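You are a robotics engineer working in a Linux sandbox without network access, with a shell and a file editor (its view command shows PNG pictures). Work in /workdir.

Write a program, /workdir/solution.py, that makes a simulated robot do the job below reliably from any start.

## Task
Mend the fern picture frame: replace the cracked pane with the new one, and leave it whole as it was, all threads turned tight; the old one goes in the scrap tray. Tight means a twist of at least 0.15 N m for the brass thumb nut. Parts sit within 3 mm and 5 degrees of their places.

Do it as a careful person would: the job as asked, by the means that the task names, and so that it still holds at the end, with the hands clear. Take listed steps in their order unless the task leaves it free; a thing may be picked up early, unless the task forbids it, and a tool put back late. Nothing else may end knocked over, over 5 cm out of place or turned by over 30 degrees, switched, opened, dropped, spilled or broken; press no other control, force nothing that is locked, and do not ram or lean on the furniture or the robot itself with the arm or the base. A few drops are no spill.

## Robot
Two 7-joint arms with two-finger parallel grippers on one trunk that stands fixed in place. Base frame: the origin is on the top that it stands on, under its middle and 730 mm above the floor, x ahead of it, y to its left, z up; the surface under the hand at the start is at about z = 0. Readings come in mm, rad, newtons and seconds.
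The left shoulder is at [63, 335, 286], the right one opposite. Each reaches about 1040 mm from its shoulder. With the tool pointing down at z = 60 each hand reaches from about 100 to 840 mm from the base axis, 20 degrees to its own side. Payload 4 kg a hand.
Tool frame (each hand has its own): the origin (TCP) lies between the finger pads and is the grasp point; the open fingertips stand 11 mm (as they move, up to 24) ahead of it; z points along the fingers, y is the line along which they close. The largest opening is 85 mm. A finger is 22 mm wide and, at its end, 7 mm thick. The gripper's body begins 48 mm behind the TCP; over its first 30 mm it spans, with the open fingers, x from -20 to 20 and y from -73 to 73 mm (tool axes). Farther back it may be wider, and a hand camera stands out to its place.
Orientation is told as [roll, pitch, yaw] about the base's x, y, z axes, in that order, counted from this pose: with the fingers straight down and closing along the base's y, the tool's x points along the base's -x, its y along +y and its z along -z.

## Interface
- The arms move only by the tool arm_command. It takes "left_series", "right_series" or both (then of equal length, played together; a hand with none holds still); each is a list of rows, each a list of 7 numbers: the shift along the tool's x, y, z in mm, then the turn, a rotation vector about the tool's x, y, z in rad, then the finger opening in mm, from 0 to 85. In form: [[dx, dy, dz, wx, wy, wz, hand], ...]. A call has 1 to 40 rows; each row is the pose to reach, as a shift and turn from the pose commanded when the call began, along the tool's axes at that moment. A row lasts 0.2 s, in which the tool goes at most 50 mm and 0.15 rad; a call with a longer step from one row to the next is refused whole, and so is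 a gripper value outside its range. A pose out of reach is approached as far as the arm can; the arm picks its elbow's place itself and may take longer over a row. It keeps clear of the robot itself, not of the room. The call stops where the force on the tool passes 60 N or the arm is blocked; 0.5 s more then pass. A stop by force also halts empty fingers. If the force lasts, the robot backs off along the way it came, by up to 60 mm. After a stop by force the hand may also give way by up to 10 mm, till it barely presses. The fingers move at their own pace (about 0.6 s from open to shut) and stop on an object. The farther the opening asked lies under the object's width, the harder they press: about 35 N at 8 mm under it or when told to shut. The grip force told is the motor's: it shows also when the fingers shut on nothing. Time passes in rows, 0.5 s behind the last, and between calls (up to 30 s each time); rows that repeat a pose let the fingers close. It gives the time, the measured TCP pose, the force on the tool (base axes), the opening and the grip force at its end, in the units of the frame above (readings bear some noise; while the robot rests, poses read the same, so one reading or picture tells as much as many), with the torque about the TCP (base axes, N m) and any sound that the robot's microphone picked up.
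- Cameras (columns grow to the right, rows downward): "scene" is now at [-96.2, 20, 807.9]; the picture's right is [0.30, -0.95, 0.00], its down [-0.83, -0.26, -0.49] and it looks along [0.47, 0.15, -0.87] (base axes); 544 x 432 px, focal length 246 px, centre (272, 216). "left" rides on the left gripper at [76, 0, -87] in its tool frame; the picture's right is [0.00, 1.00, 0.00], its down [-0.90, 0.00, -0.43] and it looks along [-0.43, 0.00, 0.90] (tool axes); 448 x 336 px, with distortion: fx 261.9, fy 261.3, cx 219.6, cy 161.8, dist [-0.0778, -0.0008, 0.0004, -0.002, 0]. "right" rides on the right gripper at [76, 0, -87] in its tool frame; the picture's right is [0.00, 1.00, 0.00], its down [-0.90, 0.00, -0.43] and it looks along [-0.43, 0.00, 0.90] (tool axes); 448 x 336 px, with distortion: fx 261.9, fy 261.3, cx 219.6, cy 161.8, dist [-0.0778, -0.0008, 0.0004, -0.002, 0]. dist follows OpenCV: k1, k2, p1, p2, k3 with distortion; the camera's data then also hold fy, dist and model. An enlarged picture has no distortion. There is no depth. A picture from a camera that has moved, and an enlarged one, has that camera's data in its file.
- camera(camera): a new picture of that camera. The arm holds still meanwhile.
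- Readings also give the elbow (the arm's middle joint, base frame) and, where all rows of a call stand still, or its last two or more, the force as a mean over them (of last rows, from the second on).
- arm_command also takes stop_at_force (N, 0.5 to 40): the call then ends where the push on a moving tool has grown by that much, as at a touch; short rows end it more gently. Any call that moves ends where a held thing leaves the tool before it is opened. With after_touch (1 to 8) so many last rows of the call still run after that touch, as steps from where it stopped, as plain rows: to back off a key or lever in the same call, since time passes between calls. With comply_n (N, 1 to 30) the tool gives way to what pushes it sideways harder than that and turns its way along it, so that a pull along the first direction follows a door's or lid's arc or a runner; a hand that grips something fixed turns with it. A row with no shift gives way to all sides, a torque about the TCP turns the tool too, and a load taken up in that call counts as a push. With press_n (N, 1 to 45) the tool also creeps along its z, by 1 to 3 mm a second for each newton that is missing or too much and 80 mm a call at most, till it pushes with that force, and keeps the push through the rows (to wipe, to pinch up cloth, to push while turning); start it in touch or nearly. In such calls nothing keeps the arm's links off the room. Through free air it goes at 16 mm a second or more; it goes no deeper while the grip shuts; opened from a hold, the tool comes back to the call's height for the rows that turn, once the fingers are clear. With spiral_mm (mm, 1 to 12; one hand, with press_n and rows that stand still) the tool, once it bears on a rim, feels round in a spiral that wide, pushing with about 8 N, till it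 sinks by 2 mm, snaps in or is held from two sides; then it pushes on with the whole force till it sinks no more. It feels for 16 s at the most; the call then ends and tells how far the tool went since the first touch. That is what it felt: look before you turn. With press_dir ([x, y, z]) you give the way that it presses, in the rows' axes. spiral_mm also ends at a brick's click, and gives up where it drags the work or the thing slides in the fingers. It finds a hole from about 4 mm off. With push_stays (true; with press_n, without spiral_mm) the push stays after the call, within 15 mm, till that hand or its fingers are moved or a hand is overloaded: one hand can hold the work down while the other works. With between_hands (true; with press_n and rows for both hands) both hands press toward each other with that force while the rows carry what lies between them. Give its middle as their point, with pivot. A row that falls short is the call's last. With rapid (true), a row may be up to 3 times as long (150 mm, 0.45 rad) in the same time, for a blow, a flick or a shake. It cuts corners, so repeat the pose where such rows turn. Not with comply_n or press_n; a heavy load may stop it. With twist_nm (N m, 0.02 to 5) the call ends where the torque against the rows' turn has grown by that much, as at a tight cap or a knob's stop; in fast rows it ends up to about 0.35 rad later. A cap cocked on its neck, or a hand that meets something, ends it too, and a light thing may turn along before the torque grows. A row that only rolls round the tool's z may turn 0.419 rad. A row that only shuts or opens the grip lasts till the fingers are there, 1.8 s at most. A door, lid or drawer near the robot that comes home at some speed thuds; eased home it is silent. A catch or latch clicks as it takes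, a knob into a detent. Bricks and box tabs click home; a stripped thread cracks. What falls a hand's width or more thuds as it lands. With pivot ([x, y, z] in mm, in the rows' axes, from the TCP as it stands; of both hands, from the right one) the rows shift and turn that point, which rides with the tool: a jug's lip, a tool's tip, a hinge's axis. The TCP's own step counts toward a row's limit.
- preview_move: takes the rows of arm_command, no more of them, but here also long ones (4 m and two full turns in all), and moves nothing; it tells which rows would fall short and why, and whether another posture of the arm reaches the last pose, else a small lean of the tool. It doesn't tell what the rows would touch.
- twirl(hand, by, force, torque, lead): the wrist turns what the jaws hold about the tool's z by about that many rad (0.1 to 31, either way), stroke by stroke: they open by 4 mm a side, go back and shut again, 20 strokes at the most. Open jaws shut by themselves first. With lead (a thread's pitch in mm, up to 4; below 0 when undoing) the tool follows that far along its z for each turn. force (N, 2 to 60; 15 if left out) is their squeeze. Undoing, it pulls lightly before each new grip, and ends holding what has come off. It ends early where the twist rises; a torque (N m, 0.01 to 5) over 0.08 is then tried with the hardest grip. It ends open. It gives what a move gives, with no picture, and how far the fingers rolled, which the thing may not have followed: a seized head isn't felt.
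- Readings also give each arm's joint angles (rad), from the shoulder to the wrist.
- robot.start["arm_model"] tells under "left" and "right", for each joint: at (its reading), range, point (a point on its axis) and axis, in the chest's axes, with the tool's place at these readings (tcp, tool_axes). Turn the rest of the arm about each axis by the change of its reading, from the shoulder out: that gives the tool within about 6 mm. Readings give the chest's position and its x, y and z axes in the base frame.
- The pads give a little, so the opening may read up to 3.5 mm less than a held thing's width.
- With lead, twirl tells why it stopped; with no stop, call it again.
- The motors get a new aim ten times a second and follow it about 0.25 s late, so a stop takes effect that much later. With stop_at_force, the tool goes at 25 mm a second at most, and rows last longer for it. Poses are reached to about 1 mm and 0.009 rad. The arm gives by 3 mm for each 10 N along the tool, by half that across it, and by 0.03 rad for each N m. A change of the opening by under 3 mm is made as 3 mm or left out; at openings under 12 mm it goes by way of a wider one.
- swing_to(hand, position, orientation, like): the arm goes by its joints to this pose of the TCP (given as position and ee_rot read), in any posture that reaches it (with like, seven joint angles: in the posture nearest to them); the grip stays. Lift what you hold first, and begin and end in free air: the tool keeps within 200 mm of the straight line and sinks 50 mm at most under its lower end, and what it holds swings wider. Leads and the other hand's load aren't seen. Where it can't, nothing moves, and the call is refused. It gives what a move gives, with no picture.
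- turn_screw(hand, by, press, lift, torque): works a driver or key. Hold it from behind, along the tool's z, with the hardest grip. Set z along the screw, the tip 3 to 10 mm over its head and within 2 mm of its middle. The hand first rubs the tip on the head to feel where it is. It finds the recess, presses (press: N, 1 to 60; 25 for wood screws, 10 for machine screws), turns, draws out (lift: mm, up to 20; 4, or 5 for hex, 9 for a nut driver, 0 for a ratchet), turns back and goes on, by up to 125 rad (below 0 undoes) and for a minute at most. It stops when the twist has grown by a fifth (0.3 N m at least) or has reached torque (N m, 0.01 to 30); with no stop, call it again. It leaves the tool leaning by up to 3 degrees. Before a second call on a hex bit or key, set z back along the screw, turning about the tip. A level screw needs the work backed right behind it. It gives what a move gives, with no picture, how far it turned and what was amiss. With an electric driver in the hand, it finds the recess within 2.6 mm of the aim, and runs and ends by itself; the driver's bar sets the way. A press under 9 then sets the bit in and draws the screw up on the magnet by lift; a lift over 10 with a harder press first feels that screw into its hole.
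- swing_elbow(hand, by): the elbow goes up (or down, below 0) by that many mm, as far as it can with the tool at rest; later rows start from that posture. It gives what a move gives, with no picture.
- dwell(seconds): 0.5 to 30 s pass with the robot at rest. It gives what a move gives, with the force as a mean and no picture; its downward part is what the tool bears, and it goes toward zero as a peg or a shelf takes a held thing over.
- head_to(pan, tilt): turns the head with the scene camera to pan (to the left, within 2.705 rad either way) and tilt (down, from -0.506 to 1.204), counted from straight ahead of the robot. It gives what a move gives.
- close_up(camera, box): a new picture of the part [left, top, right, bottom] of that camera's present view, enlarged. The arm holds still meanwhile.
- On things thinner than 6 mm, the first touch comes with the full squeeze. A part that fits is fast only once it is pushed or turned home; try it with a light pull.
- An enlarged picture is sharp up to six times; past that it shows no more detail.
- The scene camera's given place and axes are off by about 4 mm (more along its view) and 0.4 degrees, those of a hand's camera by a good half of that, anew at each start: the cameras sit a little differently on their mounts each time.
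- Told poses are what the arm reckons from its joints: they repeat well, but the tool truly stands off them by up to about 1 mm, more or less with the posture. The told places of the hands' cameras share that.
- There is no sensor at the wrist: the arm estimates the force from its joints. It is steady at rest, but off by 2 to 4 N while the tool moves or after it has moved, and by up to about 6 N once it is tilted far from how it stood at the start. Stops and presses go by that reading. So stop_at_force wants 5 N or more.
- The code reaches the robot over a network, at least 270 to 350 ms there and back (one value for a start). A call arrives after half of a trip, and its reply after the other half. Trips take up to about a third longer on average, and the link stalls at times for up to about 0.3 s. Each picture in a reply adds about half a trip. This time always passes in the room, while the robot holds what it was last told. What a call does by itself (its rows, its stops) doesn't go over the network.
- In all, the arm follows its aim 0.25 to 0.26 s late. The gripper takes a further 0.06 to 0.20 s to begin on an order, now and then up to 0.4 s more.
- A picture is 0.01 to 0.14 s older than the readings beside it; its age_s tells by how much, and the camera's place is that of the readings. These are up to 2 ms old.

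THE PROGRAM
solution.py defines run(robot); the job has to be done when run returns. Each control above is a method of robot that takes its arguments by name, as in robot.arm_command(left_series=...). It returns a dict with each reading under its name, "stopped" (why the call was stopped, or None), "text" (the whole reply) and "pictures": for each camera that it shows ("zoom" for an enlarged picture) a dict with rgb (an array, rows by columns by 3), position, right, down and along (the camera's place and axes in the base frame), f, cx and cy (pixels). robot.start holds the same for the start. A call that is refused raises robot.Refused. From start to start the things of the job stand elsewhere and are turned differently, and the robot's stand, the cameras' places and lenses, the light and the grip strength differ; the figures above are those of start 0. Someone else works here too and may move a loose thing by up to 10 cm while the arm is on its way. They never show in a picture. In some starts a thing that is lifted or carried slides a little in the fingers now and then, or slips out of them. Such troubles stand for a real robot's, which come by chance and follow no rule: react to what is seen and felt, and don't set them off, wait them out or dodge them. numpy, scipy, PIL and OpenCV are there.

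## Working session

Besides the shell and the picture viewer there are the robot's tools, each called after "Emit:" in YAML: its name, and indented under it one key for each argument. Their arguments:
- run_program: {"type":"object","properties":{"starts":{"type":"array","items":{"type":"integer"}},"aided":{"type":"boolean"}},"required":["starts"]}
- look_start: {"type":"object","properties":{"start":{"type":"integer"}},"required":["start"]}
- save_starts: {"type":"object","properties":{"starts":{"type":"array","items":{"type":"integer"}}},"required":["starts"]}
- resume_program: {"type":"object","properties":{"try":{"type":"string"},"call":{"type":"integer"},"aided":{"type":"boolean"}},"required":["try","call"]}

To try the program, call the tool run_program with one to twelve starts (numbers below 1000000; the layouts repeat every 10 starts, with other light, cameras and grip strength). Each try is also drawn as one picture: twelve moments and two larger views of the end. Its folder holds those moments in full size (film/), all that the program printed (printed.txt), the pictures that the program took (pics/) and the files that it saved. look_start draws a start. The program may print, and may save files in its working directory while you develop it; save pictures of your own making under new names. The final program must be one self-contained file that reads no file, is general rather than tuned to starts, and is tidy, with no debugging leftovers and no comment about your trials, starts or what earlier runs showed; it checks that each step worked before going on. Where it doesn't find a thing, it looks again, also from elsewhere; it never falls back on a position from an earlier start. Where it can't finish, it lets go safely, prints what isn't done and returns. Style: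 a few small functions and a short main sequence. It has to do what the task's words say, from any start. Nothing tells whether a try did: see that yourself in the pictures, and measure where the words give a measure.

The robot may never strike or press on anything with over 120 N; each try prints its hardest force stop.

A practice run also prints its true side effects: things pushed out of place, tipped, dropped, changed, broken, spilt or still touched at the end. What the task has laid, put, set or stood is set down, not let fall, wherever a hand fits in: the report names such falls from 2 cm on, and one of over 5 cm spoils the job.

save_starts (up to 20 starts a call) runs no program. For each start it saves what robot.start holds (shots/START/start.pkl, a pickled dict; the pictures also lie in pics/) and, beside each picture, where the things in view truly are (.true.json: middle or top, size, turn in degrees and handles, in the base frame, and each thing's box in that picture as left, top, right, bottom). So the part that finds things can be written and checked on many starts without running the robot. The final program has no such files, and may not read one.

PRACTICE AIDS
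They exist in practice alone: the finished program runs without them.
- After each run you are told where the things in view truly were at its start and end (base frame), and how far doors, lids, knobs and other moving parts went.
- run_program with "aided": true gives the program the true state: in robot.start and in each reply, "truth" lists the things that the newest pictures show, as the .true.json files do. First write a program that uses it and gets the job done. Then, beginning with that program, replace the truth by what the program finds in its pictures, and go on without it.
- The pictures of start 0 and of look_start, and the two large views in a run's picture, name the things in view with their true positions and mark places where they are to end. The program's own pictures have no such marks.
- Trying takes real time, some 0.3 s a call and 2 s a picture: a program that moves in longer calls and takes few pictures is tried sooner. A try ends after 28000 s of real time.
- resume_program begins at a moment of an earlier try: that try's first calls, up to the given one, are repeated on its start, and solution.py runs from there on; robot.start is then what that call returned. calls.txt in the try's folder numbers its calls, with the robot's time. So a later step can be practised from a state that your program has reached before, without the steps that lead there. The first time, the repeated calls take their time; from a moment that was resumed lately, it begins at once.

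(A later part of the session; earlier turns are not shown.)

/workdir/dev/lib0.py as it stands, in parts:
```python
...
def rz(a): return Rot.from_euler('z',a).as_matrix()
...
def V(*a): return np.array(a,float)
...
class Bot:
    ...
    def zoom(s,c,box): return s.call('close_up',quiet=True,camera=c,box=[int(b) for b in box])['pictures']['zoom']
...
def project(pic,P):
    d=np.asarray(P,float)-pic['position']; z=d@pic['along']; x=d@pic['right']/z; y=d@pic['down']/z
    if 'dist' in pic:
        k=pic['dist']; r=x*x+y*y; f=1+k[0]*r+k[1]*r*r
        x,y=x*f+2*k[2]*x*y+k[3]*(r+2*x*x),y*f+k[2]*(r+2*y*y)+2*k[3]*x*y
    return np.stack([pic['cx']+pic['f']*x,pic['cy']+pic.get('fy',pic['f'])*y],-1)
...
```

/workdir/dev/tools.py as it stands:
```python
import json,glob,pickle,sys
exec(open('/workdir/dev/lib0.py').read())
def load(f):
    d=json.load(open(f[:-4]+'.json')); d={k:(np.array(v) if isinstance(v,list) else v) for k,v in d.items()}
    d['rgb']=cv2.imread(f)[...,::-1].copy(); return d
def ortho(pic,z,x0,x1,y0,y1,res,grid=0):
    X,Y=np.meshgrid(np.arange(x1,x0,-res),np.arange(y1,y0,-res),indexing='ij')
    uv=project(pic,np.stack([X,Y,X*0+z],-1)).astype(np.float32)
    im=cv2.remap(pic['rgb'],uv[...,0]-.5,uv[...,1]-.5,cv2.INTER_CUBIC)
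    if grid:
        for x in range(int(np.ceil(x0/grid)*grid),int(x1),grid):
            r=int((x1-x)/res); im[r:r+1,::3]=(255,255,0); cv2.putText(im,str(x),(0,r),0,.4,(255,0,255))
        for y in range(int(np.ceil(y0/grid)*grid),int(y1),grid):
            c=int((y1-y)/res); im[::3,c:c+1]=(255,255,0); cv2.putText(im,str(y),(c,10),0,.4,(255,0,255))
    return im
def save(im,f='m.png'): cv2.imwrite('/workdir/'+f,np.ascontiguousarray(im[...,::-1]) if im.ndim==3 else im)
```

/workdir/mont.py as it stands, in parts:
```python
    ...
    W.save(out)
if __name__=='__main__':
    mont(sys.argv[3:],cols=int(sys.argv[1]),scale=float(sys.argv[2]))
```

View /workdir/m.png

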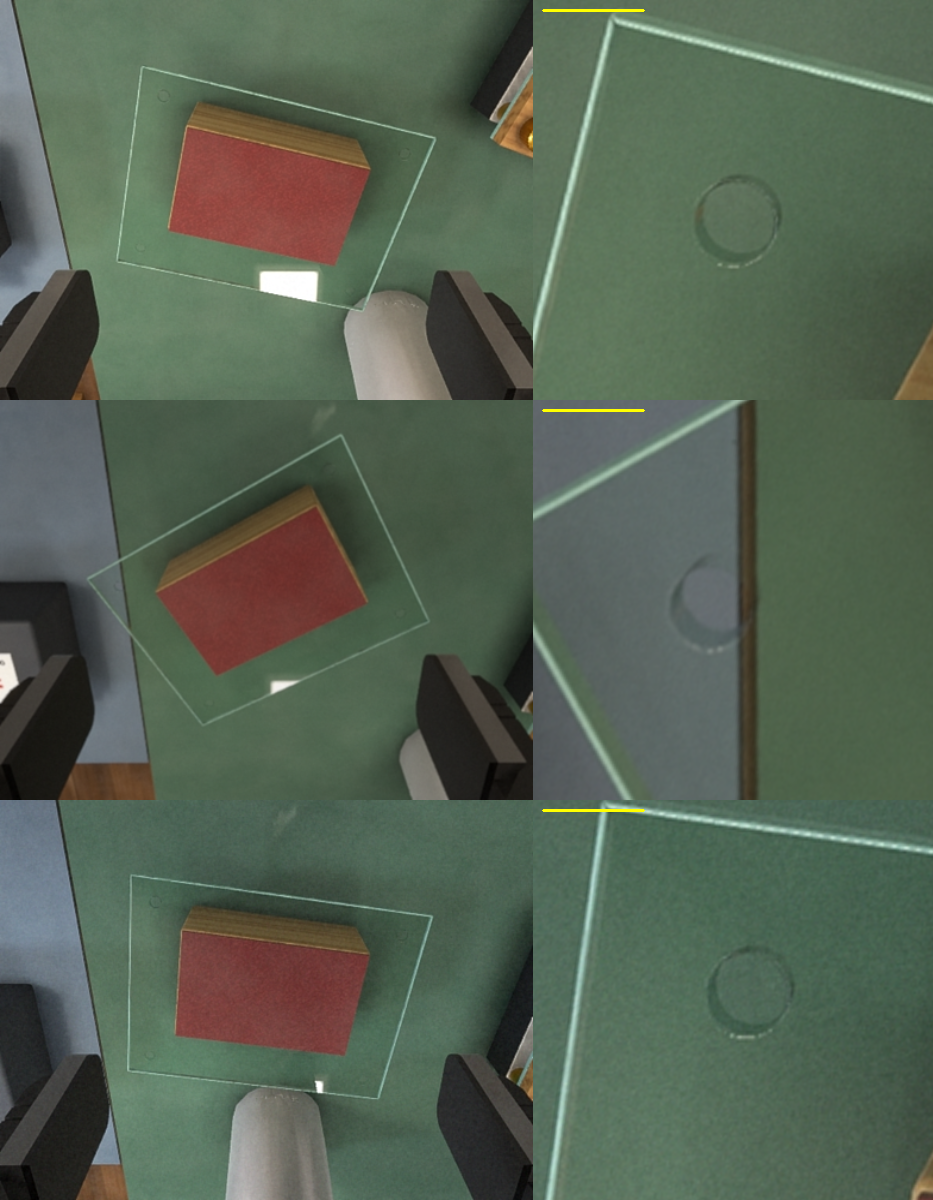

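```bash
cd /workdir; cat > dev/lay.py <<'E'
# true layouts: frame, pane, tray (x, y, yaw of long side)
LAY={0:((329,172,69),(239,457,76),(319,-119,98)),1:((291,217,63),(312,544,87),(334,-97,63)),2:((253,218,69),(286,538,85),(331,-53,89)),
3:((331,185,114),(221,462,93),(308,-119,102)),4:((200,172,76),(281,525,119),(321,-101,90)),5:((192,193,92),(271,465,105),(287,-112,72)),
6:((196,20,81),(235,339,82),(285,-275,92)),7:((231,278,112),(281,627,113),(306,-23,110)),8:((279,266,61),(302,625,120),(312,-39,97)),9:((183,-13,76),(280,277,68),(315,-300,109))}
E
python3 - <<'E'
exec(open('dev/tools.py').read()); exec(open('dev/lay.py').read())
def pts(l,P): return V(l[0],l[1],0)+np.array(P,float)@rz(np.radians(l[2])).T
acc={}
for s in range(20):
    f,p,t=LAY[s%10]
    S={'wood':pts(f,[[x,y,83] for x in range(-60,61,20) for y in(-66,66)]),'felt':pts(p,[[x,-25,64] for x in range(-50,1,10)]),'tray':pts(t,[[x,y,4] for x in(-80,0,80) for y in(-60,60)]),
       'mat':np.array([[x,y,0] for x in(0,30) for y in(-200,-150,150)]+[[480,f[1]+150,0]],float),'nut':pts(f,[[x,y,98] for x in(-88,88) for y in(-63,63)])}
    pics=pickle.load(open(f'shots/{s}/start.pkl','rb'))['pictures']
    for c,pic in pics.items():
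        hsv=cv2.cvtColor(pic['rgb'].astype('f4')/255,cv2.COLOR_RGB2HSV)
        for k,P in S.items():
            uv=project(pic,P).astype(int); ok=(uv>0).all(1)&(uv[:,0]<hsv.shape[1])&(uv[:,1]<(432 if c=='scene' else 200))
            if ok.sum()>1: acc.setdefault((k,c=='scene'),[]).append(np.median(hsv[uv[ok,1],uv[ok,0]],0)*[1,100,100])
for k,v in sorted(acc.items()): print(k,' '.join('%d/%d/%d'%tuple(a) for a in v))
print(open('runs/007_start10/pics/016_zoom.json').read())
E
```

```text
('felt', False) 4/40/50 150/28/42 6/60/45 3/52/57 3/54/43 4/54/52 333/11/80 4/55/42
('felt', True) 5/49/55 6/49/38 2/47/37 4/48/38 3/46/41 5/48/42 3/47/30 53/8/41 12/23/44 3/53/48 3/51/42 3/43/42 4/49/43 3/47/49 5/49/44 2/47/42 1/48/39 33/11/45 4/45/41 4/52/42
('mat', False) 127/24/50 108/21/38 134/23/38 123/19/42 146/26/34 103/22/41 84/23/50 195/12/38 52/20/67 130/22/36 116/19/33 98/20/42 117/20/41 89/12/58 143/25/45 85/17/57
('mat', True) 133/26/37 120/22/29 131/23/25 139/27/23 131/24/27 133/23/34 139/26/26 136/25/35 145/23/34 128/19/41 131/21/30 139/25/31 116/21/25 136/26/37 123/23/32 142/23/32 140/22/32 136/23/33 131/23/28 126/19/35
('nut', False) 51/63/89 40/76/85 44/66/80 103/13/47 45/69/82 51/50/81 43/71/74 40/78/56 41/67/84 185/17/50
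('nut', True) 41/68/67 37/73/49 41/78/57 41/74/42 39/71/69 46/52/67 39/66/45 43/58/66 61/38/56 42/67/99 40/53/52 41/71/49 38/75/59 42/55/53 40/69/74 42/69/84 39/68/64 40/71/67 38/70/50 40/72/97
('tray', False) 215/7/55 8/4/42 17/2/33 24/3/34 254/3/38 172/23/43 213/13/57 225/10/48 240/2/55 221/7/50 284/2/52 212/10/39 240/7/32 179/3/34 11/6/43 174/4/49 0/8/40 223/9/63 220/12/39
('tray', True) 174/4/41 194/2/28 179/4/28 208/10/27 230/4/28 222/3/42 218/8/29 210/5/46 232/11/40 272/3/49 249/3/35 211/7/33 134/2/30 202/6/37 52/2/32 236/7/48 247/6/36 235/6/39 225/4/31 300/2/38
('wood', False) 39/47/99 34/57/90 30/57/91 33/57/70 32/57/78 31/57/81 31/55/76 132/15/46 119/21/46 151/28/47 30/61/82 35/46/90 32/55/89 31/59/75 34/51/78 32/57/72 32/52/62 34/55/72 34/54/83 30/58/90 30/55/86 135/24/24 29/59/83 224/10/63
('wood', True) 34/56/82 31/60/57 32/58/56 34/54/56 31/58/57 33/50/67 32/54/49 34/48/74 31/52/69 29/55/74 31/53/68 33/55/66 29/59/60 35/48/76 31/58/68 30/53/69 30/54/60 32/56/63 32/56/62 29/55/69
{"position": [404.8, 456.8, 387.1], "right": [-0.0041, -1.0, -0.0009], "down": [-0.9014, 0.0033, 0.4331], "along": [-0.4331, 0.0026, -0.9014], "f": 397.3, "cx": 222.3, "cy": 154.7, "age_s": 0.022}
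```

```bash
cd /workdir; mkdir -p src; cat > src/a_base.py <<'E'
"""Replace the cracked pane of a stand-off picture frame.

Lengths are in mm and angles in rad. Poses are 4 x 4 matrices in the base frame. A thing's pose
lies under its middle, with x along its long side and z up.
"""
from itertools import product

import cv2
import numpy as np
from numpy.linalg import inv, norm
from scipy import ndimage
from scipy.spatial.transform import Rotation


class Unfinished(Exception):
    """A step could not be done."""


# ---------------------------------------------------------------- poses

def shift(x=0.0, y=0.0, z=0.0):
    pose = np.eye(4)
    pose[:3, 3] = x, y, z
    return pose


def turn(axis, angle):
    i, j = {"x": (1, 2), "y": (2, 0), "z": (0, 1)}[axis]
    pose = np.eye(4)
    pose[i, i] = pose[j, j] = np.cos(angle)
    pose[j, i], pose[i, j] = np.sin(angle), -np.sin(angle)
    return pose


def as_step(pose):
    """Shift and rotation vector of a pose."""
    return np.r_[pose[:3, 3], Rotation.from_matrix(pose[:3, :3]).as_rotvec()]


def from_step(step):
    pose = shift(*step[:3])
    pose[:3, :3] = Rotation.from_rotvec(step[3:]).as_matrix()
    return pose


def line(start, end, count):
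    """Evenly spaced poses after start, up to end."""
    step = as_step(inv(start) @ end)
    return [start @ from_step(step * k / count) for k in range(1, count + 1)]


def carry(pose, points):
    return np.asarray(points, float) @ pose[:3, :3].T + pose[:3, 3]


def yaw_of(pose):
    return np.arctan2(pose[1, 0], pose[0, 0])


def flat(x, y, yaw, z=0.0):
    return shift(x, y, z) @ turn("z", yaw)


def raised(pose, by):
    return shift(z=by) @ pose


def apart(a, b):
    """Distance of two poses, seen from above."""
    return norm(a[:2, 3] - b[:2, 3])


def corners(half_x, half_y, z=0.0):
    return np.array([(i * half_x, j * half_y, z) for i, j in ((1, 1), (1, -1), (-1, -1), (-1, 1))])


# ---------------------------------------------------------------- the parts

SIZES = {"frame": (105, 80, 98), "pane": (105, 80, 68), "tray": (130, 105, 30),
         "rim": (105, 80, 12), "nut": (12, 12, 15)}  # half length, half width, height
STUDS = corners(88, 63)
BLOCK_TOP, PANE_SEAT, RIM_SEAT, NUT_SEAT, STUD_TIP = 64, 67, 71, 83, 91
DOWN = turn("x", np.pi)  # fingers down, the camera toward the pose's x
E
cat > src/b_vision.py <<'E'


# ---------------------------------------------------------------- seeing

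def project(picture, points):
    rays = np.asarray(points, float) - picture["position"]
    scale = picture["f"] / np.maximum(rays @ picture["along"], 1.0)
    return np.stack([picture["cx"] + scale * (rays @ picture["right"]),
                     picture["cy"] + scale * (rays @ picture["down"])], -1)


def colours(picture, points):
    """The colours (0 to 1) at a grid of points; black outside the picture."""
    pixels = (project(picture, points) - 0.5).astype(np.float32)
    return cv2.remap(picture["rgb"].astype(np.float32) / 255, pixels, None, cv2.INTER_LINEAR)


def materials(rgb):
    hue, saturation, value = cv2.split(cv2.cvtColor(rgb, cv2.COLOR_RGB2HSV))
    mat = (hue > 90) & (hue < 175) & (saturation > 0.13)
    return {"mat": mat,
            "oak": (hue > 22) & (hue < 50) & (saturation > 0.33) & (value > 0.3),
            "felt": ((hue < 14) | (hue > 340)) & (saturation > 0.25),
            "grey": ~mat & (saturation < 0.22) & (value > 0.08) & (value < 0.7)}


def grid(x_range, y_range, z, cell):
    x, y = np.meshgrid(np.arange(*x_range, cell), np.arange(*y_range, cell), indexing="ij")
    return np.stack([x, y, np.full(x.shape, z)], -1).astype(float)


def spot(picture, material, z, outer, inner=(0, 0), cell=4):
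    """Rough pose of a rectangle (or ring) of a material with mat around it, and how well it fits."""
    points = grid((-100, 660), (-600, 900), z, cell)
    seen = materials(colours(picture, points))
    inside, around = seen[material].astype(np.float32), seen["mat"].astype(np.float32)
    patch = grid((-48 * cell, 49 * cell), (-48 * cell, 49 * cell), 0, cell)
    fits = []
    for yaw in np.radians(np.arange(0, 180, 3)):
        local = np.abs(carry(turn("z", -yaw), patch)[..., :2])
        beyond = (local - outer).max(-1)
        body = (beyond < 0) & ((local - inner).max(-1) >= 0)
        border = (beyond < 20) & ~body
        score = (cv2.filter2D(inside, -1, body / body.sum() - border / border.sum())
                 + 0.3 * cv2.filter2D(around, -1, border / border.sum()))
        fits.append((score.max(), flat(*points.reshape(-1, 3)[score.argmax(), :2], yaw)))
    return max(fits, key=lambda fit: fit[0])


def outline(half_x, half_y, z, trim):
    """Points along a rectangle, trim short of its corners, each with its outward normal."""
    return np.array(
        [(t, s * half_y, z, 0, s, 0) for s in (1, -1) for t in np.arange(trim - half_x, half_x - trim, 3)]
        + [(s * half_x, t, z, s, 0, 0) for s in (1, -1) for t in np.arange(trim - half_y, half_y - trim, 3)],
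        float)


def silhouette(edges, eye, bottom):
    """Where a side wall faces the eye, its lower edge is the one that stands out."""
    facing = np.sum((eye - edges[:, :3]) * edges[:, 3:], 1) > 0
    edges[facing, 2] = bottom
    return edges


def fading(level):
    return -ndimage.gaussian_filter1d(level, 2, order=1) * 5


def rim_model(eye):
    edges = np.vstack([outline(105, 80, 12, 28), outline(76, 51, 12, 10) * (1, 1, 1, -1, -1, 1)])
    return silhouette(edges, eye, 0), lambda rgb: fading((rgb[..., 0] - rgb[..., 1]) * 3)


def tray_model(eye):
    edges = silhouette(outline(130, 105, 30, 25), eye, 0)
    return edges, lambda rgb: fading(rgb @ (2, -4, 2) / (rgb.sum(-1) + 0.1))


def pane_model(eye):
    return outline(104.6, 79.6, 3.8, 6), lambda rgb: -ndimage.gaussian_filter1d(rgb.mean(-1), 2, order=2) * 25


def fit(picture, model, pose, reach=12.0, free=False):
    """Move a pose till the model's edges lie on those in the picture; gives the share that do.

    The thing stays level and at its height unless it is free.
    """
    axes = [0, 1, 2, 3, 4, 5] if free else [0, 1, 5]
    for width in (reach, reach / 2, 3.0, 3.0):
        eye = carry(inv(pose), picture["position"])
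        edges, response = model(eye)
        points, normals = edges[:, :3], edges[:, 3:]
        tangents = np.cross(normals, (0, 0, 1))
        offsets = np.linspace(-width, width, 41)
        across = points[:, None] + offsets[:, None] * normals[:, None]
        rgb = np.mean([colours(picture, carry(pose, across + t * tangents[:, None])) for t in (-1, 0, 1)], 0)
        strength = ndimage.zoom(response(rgb), (1, 5), order=3)
        found = np.linspace(-width, width, strength.shape[1])[strength.argmax(1)]
        visible = rgb.sum(-1).min(1) > 0
        clear = visible & (strength.max(1) > 0.07)
        planes = np.cross(tangents, points - eye)
        planes /= np.sum(planes * normals, 1)[:, None]
        slopes = np.hstack([planes, np.cross(points, planes) / 100])[:, axes]
        step, miss = np.zeros(6), found
        for scale in np.geomspace(width, width / 12, 10):
            weighted = slopes.T * clear / (1 + (miss / scale) ** 2) ** 2
            step[axes] = np.linalg.solve(weighted @ slopes + 1e-3 * np.eye(len(axes)), weighted @ found)
            miss = found - slopes @ step[axes]
        pose = pose @ from_step(step / (1, 1, 1, 100, 100, 100))
    return pose, np.sum(clear & (np.abs(miss) < 0.8)) / max(visible.sum(), len(edges) / 4)
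E
cat > dev/t1.py <<'E'
exec(open('dev/tools.py').read()); exec(open('dev/lay.py').read())
exec(open('src/a_base.py').read()+open('src/b_vision.py').read())
def e(T,l): return np.round([T[0,3]-l[0],T[1,3]-l[1],np.degrees(yaw_of(T))-l[2]],1)
for s in range(10,20):
    F=[load(f) for f in sorted(glob.glob(f'runs/007_start{s}/pics/*zoom.png'))]
    sc=load(sorted(glob.glob(f'runs/007_start{s}/pics/*scene.png'))[1]); L=LAY[s%10]
    t=time.time()
    q,T=spot(sc,'oak',80,(105,80),(76,51)); T2,g=fit(F[3],rim_model,raised(T,71)); T3,g3=fit(F[3],rim_model,T2,4,True)
    print(s,'frame %.2f'%q,e(T,L[0]),'%.2f'%g,e(T2,L[0]),'%.2f'%g3,as_step(inv(T2)@T3)*[1,1,1,57,57,57])
    q,T=spot(sc,'felt',64,(70,45)); q2,Th=spot(F[-2],'felt',64,(70,45)); T2,g=fit(F[-2],pane_model,raised(Th,64)); T3,g3=fit(F[-2],pane_model,T2,4,True)
    print('   pane %.2f'%q,e(T,L[1]),'%.2f %.2f'%(q2,g),e(T2,L[1]),'%.2f'%g3,as_step(inv(T2)@T3)*[1,1,1,57,57,57])
    q,T=spot(sc,'grey',15,(135,110)); T2,g=fit(F[5] if len(F)==8 else F[0],tray_model,T)
    print('   tray %.2f'%q,e(T,L[2]),'%.2f'%g,e(T2,L[2]),'%.1fs'%(time.time()-t))
E
python3 dev/t1.py
```

```text
10 frame 1.00 [-9.  0.  0.] 0.56 [-8.3 -1.3  0.8] 0.64 [ 2.49 -3.39 -7.73 -1.3  -1.72  0.56]
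   pane 0.97 [-7. -1.  2.] 1.15 0.75 [-2.6 -1.  -0.1] 1.00 [ 0.71 -0.49  1.54 -0.08  0.11  0.02]
   tray 1.22 [-3. -5.  1.] 0.69 [-7.7 -1.5  0.2] 1.8s
11 frame 1.03 [-7. -5.  0.] 0.55 [-5.  -3.6 -0.3] 0.76 [ 2.86 -2.35 -6.59 -3.   -1.7   0.34]
   pane 0.97 [-4. -4.  0.] 1.15 0.50 [-1.1 -3.7  0.3] 0.99 [ 1.56 -0.99  3.95  0.2   0.26  0.03]
   tray 1.23 [-2. -7.  0.] 0.62 [-6.8 -5.4 -0.2] 1.7s
12 frame 1.01 [-1. -2.  0.] 0.50 [-1.4 -3.  -0.9] 0.74 [  5.15  -4.35 -13.91  -3.92  -2.44   0.52]
   pane 0.98 [ 2. -6. -1.] 1.16 0.92 [1.8 0.6 0. ] 0.99 [ 0.08 -0.13  0.33  0.32  0.09 -0.  ]
   tray 0.90 [-3. -3.  1.] 0.22 [-5.2 -2.7 -0.1] 1.8s
13 frame 1.02 [-7. -9.  0.] 0.55 [-3.  -8.1  0.3] 0.55 [-0.15 -0.58 -1.93  0.59  0.45 -0.21]
   pane 0.76 [ 19. -14. -15.] 1.15 0.55 [-0.8 -5.1  0.1] 0.98 [ 1.14  1.11 -3.26  0.15  0.1   0.02]
   tray 1.23 [ 0. -9.  0.] 0.63 [-1.5 -7.4  0.1] 1.7s
14 frame 0.98 [-4. -4. -1.] 0.45 [-3.9 -4.   0.2] 0.75 [ 1.41 -2.07 -7.25 -4.94 -2.84  0.52]
   pane 1.01 [-1. -1.  1.] 1.15 0.59 [-0.3  2.8  0.4] 0.59 [-0.03  0.12 -0.66 -0.05  0.02  0.  ]
   tray 1.14 [ -1. -11.   0.] 0.75 [-3.3 -5.7 -0.5] 1.7s
15 frame 1.00 [0. 3. 1.] 0.55 [-0.3  4.6 -0.6] 0.65 [ 0.47 -1.92 -4.16 -1.75 -3.06  0.86]
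   pane 1.05 [1. 7. 0.] 1.17 0.52 [-0.7 -2.2  0.1] 0.75 [ 0.25 -0.36  1.73  0.2   0.04  0.01]
   tray 1.23 [1. 0. 0.] 0.72 [-3.   3.9 -0.6] 1.7s
16 frame 1.02 [-4.  8.  0.] 0.59 [-2.5  5.8  0.5] 0.58 [ 0.23 -0.28 -1.81  0.65 -0.36  0.15]
   pane 1.04 [-3.  5. -1.] 1.18 0.84 [ 0.6 -1.7  0.1] 0.99 [ 0.1  -0.28  0.89  0.34 -0.16 -0.04]
   tray 1.18 [3. 3. 1.] 0.50 [-3.8  8.9  0. ] 1.6s
17 frame 0.93 [ 1. -6. -1.] 0.48 [ 3.9 -3.5 -0.1] 0.68 [-0.17  4.72  6.94 -0.01 -0.31  0.13]
   pane 0.74 [ 19. -31.  -2.] 1.15 0.56 [-4.   1.6  0.1] 0.96 [-0.36  0.89 -2.88  0.32 -0.23 -0.05]
   tray 1.12 [ 6. -5. -2.] 0.00 [ 5.6 -6.1 -0.2] 1.7s
18 frame 0.95 [ 5.  6. -1.] 0.46 [ 7.2  8.4 -0.4] 0.69 [-3.11  1.59  2.28 -2.57 -1.75  0.32]
   pane 0.84 [22. -5. -0.] 1.14 0.50 [-1.3 -2.4 -0.3] 0.56 [-0.12  0.15 -1.3  -0.42 -0.05  0.01]
   tray 1.17 [ 8.  3. -1.] 0.02 [ 4.1  1.9 -0.3] 1.7s
19 frame 1.01 [-3.  1. -1.] 0.50 [-4.2  1.3 -0.4] 0.55 [ 0.96 -2.59 -4.77  0.36 -0.02  0.01]
   pane 1.04 [-4.  3.  1.] 1.17 0.50 [0.  1.6 0.3] 0.98 [-0.73 -1.12  5.09  0.17 -0.14 -0.04]
   tray 1.22 [ 1.  0. -1.] 0.50 [-2.8  4.6  0.2] 1.7s
```

```bash
cd /workdir; cat > dev/t2.py <<'E'
exec(open('dev/tools.py').read()); exec(open('dev/lay.py').read())
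exec(open('src/a_base.py').read()+open('src/b_vision.py').read())
def strips(pic,model,T,w=8):
    edges,resp=model(carry(inv(T),pic['position']))
    o=np.linspace(-w,w,161)
    im=(colours(pic,carry(T,edges[:,None,:3]+o[:,None]*edges[:,None,3:]))*255).astype('u1')
    im=np.repeat(im.transpose(1,0,2),4,1).copy(); im[80,::4]=(255,0,255); im[60,::16]=(255,255,0); im[100,::16]=(255,255,0); return im
if __name__=='__main__':
  out=[]
  for s in (10,12,16,17,19):
    F=[load(f) for f in sorted(glob.glob(f'runs/007_start{s}/pics/*zoom.png'))]
    q,T=spot(F[3],'oak',80,(105,80),(76,51)); T2,g=fit(F[3],rim_model,raised(T,71))
    out.append(strips(F[3],rim_model,T2))
  save(np.vstack(out))
E
python3 dev/t2.py
```

```text
(no output)
```

View /workdir/m.png

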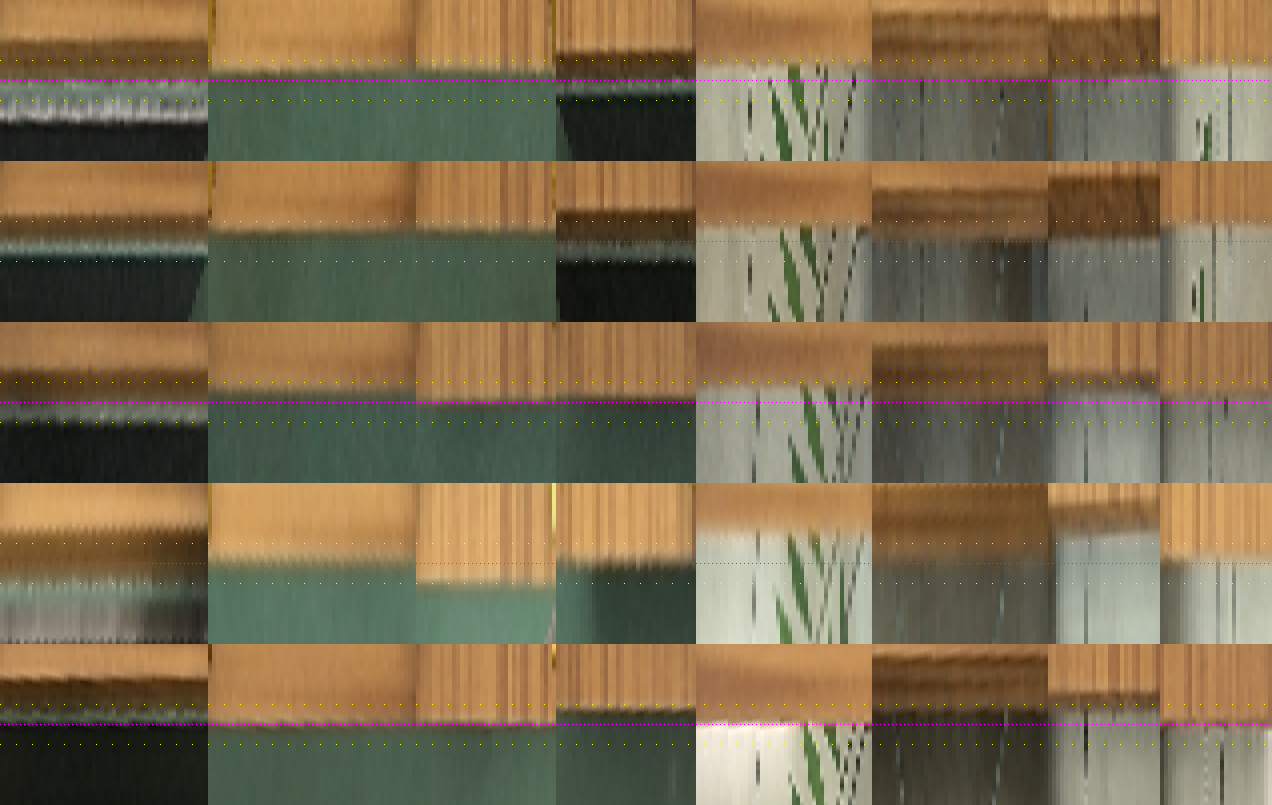

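```bash
cd /workdir; python3 - <<'E'
s=open('src/b_vision.py').read()
a=s.index('def silhouette'); 
s=s[:a]+'''def fading(level):
    return -5 * ndimage.gaussian_filter1d(level, 2, order=1)


def ridge(level):
    return -25 * ndimage.gaussian_filter1d(level - level.mean(), 2, order=2)


# Per thing: its edges, the depth of the wall under them, and what marks an edge in a row of colours.
RIM_EDGES = (np.vstack([outline(105, 80, 12, 28), outline(77, 52, 12, 8) * (1, 1, 1, -1, -1, 1)]), 12,
             lambda rgb: fading(rgb @ (2, -1, -1)))
TRAY_EDGES = (outline(130, 105, 30, 25), 30, lambda rgb: fading(rgb @ (2, -4, 2) / (rgb.sum(-1) + 0.1)))
PANE_EDGES = (outline(104.6, 79.6, 3.8, 6), 0, lambda rgb: ridge(rgb.mean(-1)))


def edge_offsets(picture, model, pose, width):
    """How far each edge point lies off its edge in the picture, how clear that is, and whether in view."""
    edges, wall, response = model
    points, normals = edges[:, None, :3], edges[:, None, 3:]
    facing = np.sum((carry(inv(pose), picture["position"]) - points) * normals, -1, keepdims=True) > 0
    across = points + np.linspace(-width, width, 41)[:, None] * normals
    strength, visible = 0, True
    for level in (across, across - facing * (0, 0, wall)):
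        rgb = np.mean([colours(picture, carry(pose, level + t * np.cross(normals, (0, 0, 1))))
                       for t in (-1, 0, 1)], 0)
        strength = strength + ndimage.zoom(response(rgb), (1, 5)) / 2
        visible = visible & (rgb.sum(-1).min(1) > 0)
    return np.linspace(-width, width, strength.shape[1])[strength.argmax(1)], strength.max(1), visible


def fit(picture, model, pose, reach=12.0, free=(0, 1, 2, 5)):
    """Move a pose along its free axes till the model's edges lie on the picture's; tells what share do."""
    points, normals, free = model[0][:, :3], model[0][:, 3:], list(free)
    for width in (reach, reach / 2, 3.0, 3.0):
        found, strength, visible = edge_offsets(picture, model, pose, max(width, 3.0))
        clear = visible & (strength > 0.07)
        planes = np.cross(np.cross(normals, (0, 0, 1)), points - carry(inv(pose), picture["position"]))
        planes /= np.sum(planes * normals, 1)[:, None]
        slopes = np.hstack([planes, np.cross(points, planes) / 100])[:, free]
        step, miss = np.zeros(6), found
        for scale in np.geomspace(width, width / 8, 10):
            weighted = slopes.T * clear / (1 + (miss / scale) ** 2) ** 2
            step[free] = np.linalg.solve(weighted @ slopes + 1e-3 * np.eye(len(free)), weighted @ found)
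            miss = found - slopes @ step[free]
        pose = pose @ from_step(step / (1, 1, 1, 100, 100, 100))
    return pose, np.sum(clear & (np.abs(miss) < 0.8)) / max(visible.sum(), len(points) / 4)
'''
open('src/b_vision.py','w').write(s)
s=open('dev/t1.py').read()
s=s.replace('rim_model','RIM_EDGES').replace('pane_model','PANE_EDGES').replace('tray_model','TRAY_EDGES').replace('4,True','4,range(6)').replace("T[1,3]-l[1],","T[1,3]-l[1],T[2,3],")
open('dev/t1.py','w').write(s)
s=open('dev/t2.py').read()
s=s.replace("edges,resp=model(carry(inv(T),pic['position']))","edges=model[0]").replace('rim_model','RIM_EDGES')
open('dev/t2.py','w').write(s)
E
python3 dev/t1.py
cat > src/c_arm.py <<'E'


# ---------------------------------------------------------------- the arms

class Arm:
    """One arm with its hand camera. Keeps the commanded pose, since rows count from it."""

    def __init__(self, robot, name):
        self.robot, self.name, self.side = robot, name, 1 if name == "left" else -1
        self.reply = robot.start
        self.shoulder = np.array([60, 330 * self.side, 286])
        self.aim, self.opening = self.pose, 85
        self.lens, self.lens_pose = robot.start["pictures"][name], self.pose

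    def read(self, reading):
        return np.array(self.reply[f"{self.name}_{reading}"], float)

    @property
    def pose(self):
        pose = shift(*self.read("position"))
        pose[:3, :3] = Rotation.from_euler("xyz", self.read("ee_rot")).as_matrix()
        return pose @ turn("y", np.pi)

    def above(self, point, z, twist=0.0):
        """Fingers down over a point, the wrist twisted that far from the middle of its range."""
        x, y = point[:2] - self.shoulder[:2]
        return flat(*point[:2], np.arctan2(y, x) + twist, z) @ DOWN

    def posture(self, pose, flipped=False):
        """Joint angles that reach a pose with the elbow up and the wrist bent one way or the other."""
        upper, fore, hand = 421, 314, 310
        wrist = carry(pose, (0, 0, -hand)) - self.shoulder
        heading = np.arctan2(wrist[1], wrist[0])
        elbow = np.arccos(np.clip((wrist @ wrist - upper ** 2 - fore ** 2) / (2 * upper * fore), -1, 1))
        lean = np.arctan2(norm(wrist[:2]), wrist[2]) - np.arctan2(fore * np.sin(elbow), upper + fore * np.cos(elbow))
        rest = turn("y", -lean - elbow) @ turn("z", -heading) @ pose
        way = -1 if flipped else 1
        return np.array([-self.side * heading, lean, 0, elbow,
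                         self.side * np.arctan2(way * rest[1, 2], way * rest[0, 2]),
                         way * np.arccos(np.clip(rest[2, 2], -1, 1)),
                         self.side * np.arctan2(-way * rest[2, 1], way * rest[2, 0])])

    def slack(self, pose, flipped=False):
        """How far the joints stay from their limits and from a straight wrist, in 1/100 rad."""
        q = np.abs(self.posture(pose, flipped))
        return 100 * min(2.5 - q[3], q[3] - 0.25, 2.9 - q[4], 2.0 - q[5], q[5] - 0.15, 2.8 - q[6])

    def swing(self, target, flipped=False):
        angles = Rotation.from_matrix((target @ turn("y", np.pi))[:3, :3]).as_euler("xyz")
        self.reply = self.robot.swing_to(hand=self.name, position=target[:3, 3].tolist(),
                                         orientation=angles.tolist(), like=self.posture(target, flipped).tolist())
        self.aim = self.pose if self.reply["stopped"] else target

    def play(self, rows, **guards):
        """Run rows as they are; tells whether they ran without a stop."""
        rows = np.array(rows, float)
        self.reply = self.robot.arm_command(**{f"{self.name}_series": rows.tolist()}, **guards)
        self.aim, self.opening = self.aim @ from_step(rows[-1, :6]), rows[-1, 6]
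        ran = not self.reply["stopped"] and "out of reach" not in self.reply["text"]
        if not ran or "press_n" in guards:
            self.aim = self.pose
        return ran

    def follow(self, poses, openings, **guards):
        openings = np.broadcast_to(openings, len(poses))
        return self.play([[*as_step(inv(self.aim) @ pose), opening] for pose, opening in zip(poses, openings)],
                         **guards)

    def move(self, target, opening=None, stride=40, **guards):
        """Go straight to a pose, stride mm a row."""
        step = as_step(inv(self.aim) @ target)
        count = min(40, 1 + int(max(norm(step[:3]), 300 * norm(step[3:])) / stride))
        return self.follow(line(self.aim, target, count), self.opening if opening is None else opening, **guards)

    def rise(self, by, **how):
        return self.move(raised(self.aim, by), **how)

    def grip(self, opening):
        """Drive the fingers; tells where they stopped."""
        self.move(self.aim, opening)
        return self.read("grip_width")

    def look(self, point=None, zoom=1.0):
        """A picture without distortion, enlarged about a point."""
        seen_as = None if point is None else carry(self.lens_pose @ inv(self.pose), point)
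        return close_up(self.robot, self.name, self.lens, seen_as, zoom)


def close_up(robot, camera, view, point, zoom):
    size = np.array(view["rgb"].shape[1::-1])
    half = size / zoom / 2
    middle = np.clip(size / 2 if point is None else project(view, point), half, size - half)
    box = np.r_[middle - half, middle + half].round().astype(int).tolist()
    return robot.close_up(camera=camera, box=box)["pictures"]["zoom"]
E
cat > src/d_plan.py <<'E'


# ---------------------------------------------------------------- planning

# Balls (x, y, z, radius, in the tool's frame) that cover the hand and wrist.
HAND = np.array([(0, s * y, z, r) for s in (1, -1) for y, z, r in ((24, 5, 14), (38, -35, 20), (50, -72, 21))]
                + [(0, 0, -100, 44), (0, 0, -150, 42), (0, 0, -200, 40), (0, 0, -250, 42), (0, 0, -310, 56),
                   (-38, 0, -112, 24), (68, 0, -102, 28), (50, 22, -168, 32), (50, -22, -168, 32)], float)
COLUMNS = np.array([(60, 330, 64), (60, -330, 64), (0, 0, 60)], float)  # the robot's own: x, y, radius
ROOM = 15       # the clearance that is wanted everywhere
STROKE = 4.1    # how far the wrist turns a nut in one go
LEAN_FRAME, LEAN_BLOCK, LEAN_TRAY = np.radians([5, 18, 40])  # how far a pane is inclined at each place


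def box_distance(points, pose, size):
    beyond = np.abs(carry(inv(flat(*pose[:2, 3], yaw_of(pose))), points)) - size
    return norm(np.maximum(beyond, 0), axis=-1) + np.minimum(beyond.max(-1), 0)


class Bench:
    """Where the job's things lie. Whatever else hides the mat counts as a tall obstacle."""
    CELL = 4
    FLOOR = grid((-100, 660), (-600, 900), 0, CELL)

    def __init__(self):
        self.things = {}
        self.free = np.zeros(self.FLOOR.shape[:2], bool)
        self.to_obstacle = np.zeros(self.free.shape)

    def chart(self, picture):
        """Add the mat that a picture shows, and what the known things hide of it."""
        free = ndimage.binary_opening(materials(colours(picture, self.FLOOR))["mat"]).astype(np.uint8)
        eye = picture["position"]
        for name, pose in self.things.items():
            half_x, half_y, height = SIZES[name.split()[0]]
            box = carry(flat(*pose[:2, 3], yaw_of(pose)),
                        np.vstack([corners(half_x + 12, half_y + 12, z) for z in (0, height)]))
            shadow = eye + (box - eye) * eye[2] / (eye[2] - box[:, 2:])
            cells = ((shadow - self.FLOOR[0, 0])[:, 1::-1] / self.CELL).round().astype(np.int32)
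            cv2.fillConvexPoly(free, cv2.convexHull(cells), 1)
        self.free |= free > 0
        blocked = ndimage.binary_opening(~self.free, iterations=2)
        self.to_obstacle = self.CELL * ndimage.distance_transform_edt(~blocked)

    def room(self, points, radius=0.0, **changed):
        """The least clearance of balls at these points. Changed things lie elsewhere, or with None nowhere."""
        cells = ((points - self.FLOOR[0, 0])[:, :2] / self.CELL).T
        gaps = [ndimage.map_coordinates(self.to_obstacle, cells, order=1),
                (norm(points[:, None, :2] - COLUMNS[:, :2], axis=-1) - COLUMNS[:, 2]).min(1)]
        gaps += [box_distance(points, pose, SIZES[name.split()[0]])
                 for name, pose in {**self.things, **changed}.items() if pose is not None]
        return np.min(np.array(gaps) - radius)

    def ease(self, arm, poses, flipped=False, **changed):
        """The least clearance or joint slack of an arm over these poses."""
        return min(min(arm.slack(pose, flipped), self.room(carry(pose, HAND[:, :3]), HAND[:, 3], **changed))
                   for pose in poses)


def nut_arm(bench, arms, frame, stud):
    """The arm that turns the nut on this stud most easily: (ease, arm)."""
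    twists = np.linspace(-STROKE, STROKE, 7) / 2
    return max(((bench.ease(arm, [arm.above(carry(frame, stud), 108, twist) for twist in twists], frame=None), arm)
                for arm in arms), key=lambda option: option[0])


def from_right(pose):
    """The same thing's pose on the mat, with x pointing to the robot's left."""
    return flat(*pose[:2, 3], yaw_of(pose) % np.pi)


def inclined(pane, hinge, z, lean):
    """The pose of a pane that rests at height z on a line hinge mm along it, its gripped end raised."""
    return pane @ shift(hinge, 0, z) @ turn("y", lean) @ shift(-hinge)


def edge_grips(depth):
    """The tool's poses, in a pane's frame, that pinch its short edge with that much of the fingers."""
    for slant, camera in product(np.radians([0, 10, -10, 20, -20, 30, -30, 40, -40]), (1, -1)):
        yield slant, (shift(depth - 105, 0, 2) @ turn("z", slant) @ shift(-24)
                      @ turn("y", np.pi / 2) @ turn("z", camera * np.pi / 2))


def level_way(start, end, lean, z, count=5):
    """A pane's poses between two places, with its gripped edge at height z."""
    a, b = carry(start, (-105, 0, 0)), carry(end, (-105, 0, 0))
    swing = (yaw_of(end) - yaw_of(start) + np.pi / 2) % (2 * np.pi) - np.pi / 2
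    return [flat(*(a + (b - a) * s)[:2], yaw_of(start) + swing * s, z) @ turn("y", lean) @ shift(105)
            for s in np.linspace(0, 1, count)]


def new_pane_way(pane, frame):
    start = inclined(from_right(pane), 70, BLOCK_TOP, LEAN_BLOCK)
    end = inclined(from_right(frame), 88, PANE_SEAT, LEAN_FRAME)
    return [start, *level_way(start, end, LEAN_BLOCK, 185), end]


def old_pane_way(frame, tray):
    start = inclined(from_right(frame), 88, PANE_SEAT, LEAN_FRAME)
    end = inclined(from_right(tray) @ turn("z", np.pi) @ shift(13), 105, 4, LEAN_TRAY)
    return [start, *level_way(start, end, np.radians(55), 310, 7), end]


def pane_grip(bench, arm, way, depth, frame, first):
    """The easiest way to hold a pane from its first pose to its last: (ease, grip, flipped)."""
    options = []
    for (slant, grip), flipped in product(edge_grips(depth), (False, True)):
        ease = min(arm.slack(pose @ grip, flipped) for pose in way)
        if ease > 0:
            low = raised(way[0] @ grip, 85 - (way[0] @ grip)[2, 3])
            last = {"frame": None} if first == "pane" else {"frame": frame, "tray": None}
            ease = min(ease, bench.ease(arm, [low, low @ shift(z=-45)], flipped, **{"frame": frame, first: None}),
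                       bench.ease(arm, [way[-1] @ grip, way[-1] @ grip @ shift(z=-45)], flipped, **last))
        options.append((min(ease, 2 * ROOM) - 10 * abs(slant), grip, flipped))
    return max(options, key=lambda option: option[0])


def work_ease(bench, left, right, frame, enough):
    """How easily the frame slides to this pose and is mended there. Gives up once it is under enough."""
    border = outline(105, 80, 30, 0)[::6, :3]
    border = np.vstack([border, corners(105, 80, 30)])
    now, pane, tray = (bench.things[name] for name in ("frame", "pane", "tray"))
    tests = [lambda: bench.room(carry(frame, border), frame=None)]
    tests += [lambda stud=stud: nut_arm(bench, (left, right), frame, stud)[0] for stud in STUDS]
    tests += [lambda: ROOM + min(bench.room(carry(pose, border), frame=None) for pose in line(now, frame, 5)),
              lambda: box_distance(carry(from_right(tray), (185, 0, 30)), frame, SIZES["frame"]),
              lambda: pane_grip(bench, right, new_pane_way(pane, frame), 28, frame, "pane")[0],
              lambda: pane_grip(bench, right, old_pane_way(frame, tray), 22, frame, "frame")[0]]
    ease = np.inf
    for test in tests:
        ease = min(ease, test())
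        if ease < enough:
            break
    return ease


def work_place(bench, left, right):
    """The nearest pose of the frame at which the hands have room for every step."""
    frame = bench.things["frame"]
    changes = sorted(product(range(-150, 151, 15), range(-150, 151, 15), range(-50, 51, 10)),
                     key=lambda change: norm(np.multiply(change, (1, 1, 1.5))))
    for enough in (ROOM, ROOM / 2, 0):
        for x, y, degrees in changes:
            pose = shift(x, y) @ frame @ turn("z", np.radians(degrees))
            if work_ease(bench, left, right, pose, enough) >= enough:
                return pose
    raise Unfinished("there is no room to work on the frame")
E
cat > dev/t3.py <<'E'
exec(open('dev/tools.py').read()); exec(open('dev/lay.py').read())
exec(''.join(open(f).read() for f in sorted(glob.glob('src/[a-d]_*.py'))))
class Rb: start=pickle.load(open('shots/0/start.pkl','rb'))
left,right=Arm(Rb,'left'),Arm(Rb,'right')
def bench_of(s):
    b=Bench()
    for n,l in zip(('frame','pane','tray'),LAY[s%10]): b.things[n]=flat(l[0],l[1],np.radians(l[2]))
    F=[load(f) for f in sorted(glob.glob(f'runs/007_start{s}/pics/*zoom.png'))]
    b.chart(load(sorted(glob.glob(f'runs/007_start{s}/pics/*scene.png'))[1])); b.chart(F[-2])
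    return b
if __name__=='__main__':
  for s in range(10,20):
    b=bench_of(s); t=time.time()
    try: W=work_place(b,left,right)
    except Unfinished: print(s,'none',time.time()-t); continue
    f=b.things['frame']
    g1=pane_grip(b,right,new_pane_way(b.things['pane'],W),28,W,'pane'); g2=pane_grip(b,right,old_pane_way(W,b.things['tray']),22,W,'frame')
    d=lambda g:(round(g[0]),round(np.degrees(np.arctan2(g[1][1,2],g[1][0,2]))),round(g[1][1,0]),g[2])
    print(s,W[:2,3],round(np.degrees(yaw_of(W))),'move',(W-f)[:2,3],round(np.degrees(yaw_of(W)-yaw_of(f))),'ease %.0f'%work_ease(b,left,right,W,-99),[(round(e),a.name[0]) for e,a in(nut_arm(b,(left,right),W,st) for st in STUDS)],d(g1),d(g2),'%.1fs'%(time.time()-t))
E
python3 dev/t3.py
```

```text
10 frame 1.00 [-9.  0.  0.  0.] 0.99 [-7.5 -1.1 68.5  0.8] 0.99 [-0.35  0.43  0.92  0.22  0.15 -0.03]
   pane 0.97 [-7. -1.  0.  2.] 1.15 1.00 [-1.9 -0.5 65.5 -0.1] 0.99 [ 0.1  -0.01  0.02 -0.07  0.15  0.04]
   tray 1.22 [-3. -5.  0.  1.] 0.54 [-2.  -4.  -8.2  0.2] 1.8s
11 frame 1.03 [-7. -5.  0.  0.] 0.99 [-5.9 -4.1 72.5 -0.4] 0.99 [-0.39  0.3   0.85  0.24  0.14 -0.01]
   pane 0.97 [-4. -4.  0.  0.] 1.15 0.98 [ 0.1 -2.3 68.1  0.3] 0.99 [ 0.11  0.1  -0.2   0.2   0.27  0.05]
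   tray 1.23 [-2. -7.  0.  0.] 0.72 [-9.2 -4.5  3.6 -0.3] 1.7s
12 frame 1.01 [-1. -2.  0.  0.] 0.99 [-0.8 -2.7 68.1 -0.9] 0.99 [ 0.01 -0.03 -0.06  0.12 -0.1   0.04]
   pane 0.98 [ 2. -6.  0. -1.] 1.16 0.98 [ 2.   0.7 64.6  0. ] 0.99 [-0.01  0.09 -0.24  0.32  0.1   0.02]
   tray 0.90 [-3. -3.  0.  1.] 0.23 [-4.7 -2.9 -0.8 -0.1] 1.8s
13 frame 1.02 [-7. -9.  0.  0.] 0.99 [-1.7 -7.7 67.7  0.3] 0.99 [ 0.04  0.33  0.61  0.34  0.43 -0.17]
   pane 0.76 [ 19. -14.   0. -15.] 1.15 0.98 [-1.9 -4.  60.9  0.1] 0.98 [ 0.06  0.05 -0.13  0.15  0.11  0.04]
   tray 1.23 [ 0. -9.  0.  0.] 0.51 [  2.  -10.3  -7.7   0.1] 1.8s
14 frame 0.98 [-4. -4.  0. -1.] 1.00 [-6.3 -5.3 75.3  0.1] 1.00 [-0.06  0.09  0.25 -0.13  0.24 -0.07]
   pane 1.01 [-1. -1.  0.  1.] 1.15 0.58 [-0.4  2.7 63.3  0.4] 0.59 [-0.02  0.02 -0.13 -0.05 -0.1  -0.01]
   tray 1.14 [ -1. -11.   0.   0.] 0.72 [-8.1 -5.8  7.  -0.5] 1.7s
15 frame 1.00 [0. 3. 0. 1.] 1.00 [-1.2  3.8 72.9 -0.6] 1.00 [ 0.01 -0.06 -0.12  0.12 -0.22  0.08]
   pane 1.05 [1. 7. 0. 0.] 1.17 0.74 [-0.4 -1.9 65.9  0.1] 0.73 [ 0.03  0.1  -0.15  0.22 -0.    0.01]
   tray 1.23 [1. 0. 0. 0.] 0.72 [-3.9  4.2  1.5 -0.6] 1.8s
16 frame 1.02 [-4.  8.  0.  0.] 0.99 [-2.   6.  68.1  0.5] 0.99 [-0.06  0.13  0.42  0.28 -0.27  0.1 ]
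   pane 1.04 [-3.  5.  0. -1.] 1.18 0.97 [ 1.  -1.5 65.1  0.1] 0.99 [-0.15  0.12 -0.25  0.36 -0.14 -0.06]
   tray 1.18 [3. 3. 0. 1.] 0.50 [  2.8   3.4 -10.4   0. ] 1.8s
17 frame 0.93 [ 1. -6.  0. -1.] 0.87 [-0.7 -5.3 78.  -0.1] 0.87 [-0.02  0.14  0.21 -0.09  0.35 -0.14]
   pane 0.74 [ 19. -31.   0.  -2.] 1.15 0.93 [-4.5  1.1 61.6  0.1] 0.95 [-0.04  0.17 -0.47  0.32 -0.22 -0.04]
   tray 1.12 [ 6. -5.  0. -2.] 0.00 [-3.  -4.5 12.5 -0.3] 1.8s
18 frame 0.95 [ 5.  6.  0. -1.] 0.85 [-0.1  3.9 81.  -0.4] 0.86 [ 0.39 -0.24 -0.82 -0.04 -0.27  0.07]
   pane 0.84 [22. -5.  0. -0.] 1.14 0.50 [-1.5 -2.7 62.2 -0.3] 0.54 [ 0.01 -0.23  0.42 -0.4   0.02 -0.  ]
   tray 1.17 [ 8.  3.  0. -1.] 0.02 [-3.8  4.5 11.9 -0.3] 1.9s
19 frame 1.01 [-3.  1.  0. -1.] 1.00 [-1.4  1.6 65.9 -0.4] 1.00 [-0.01  0.07  0.17  0.08 -0.01  0.01]
   pane 1.04 [-4.  3.  0.  1.] 1.17 0.98 [ 0.8  0.6 69.2  0.3] 0.98 [-0.09  0.01 -0.1   0.17 -0.15 -0.06]
   tray 1.22 [ 1.  0.  0. -1.] 0.73 [ 1.3 -0.8 -8.9  0.2] 1.7s
10 none 37.63690662384033
11 none 54.47696018218994
12 none 31.338666439056396
13 none 37.05083775520325
14 none 36.97182369232178
15 none 28.894718170166016
16 none 31.19528603553772
17 none 19.039686679840088
18 none 27.111755847930908
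19 none 30.44013214111328
```

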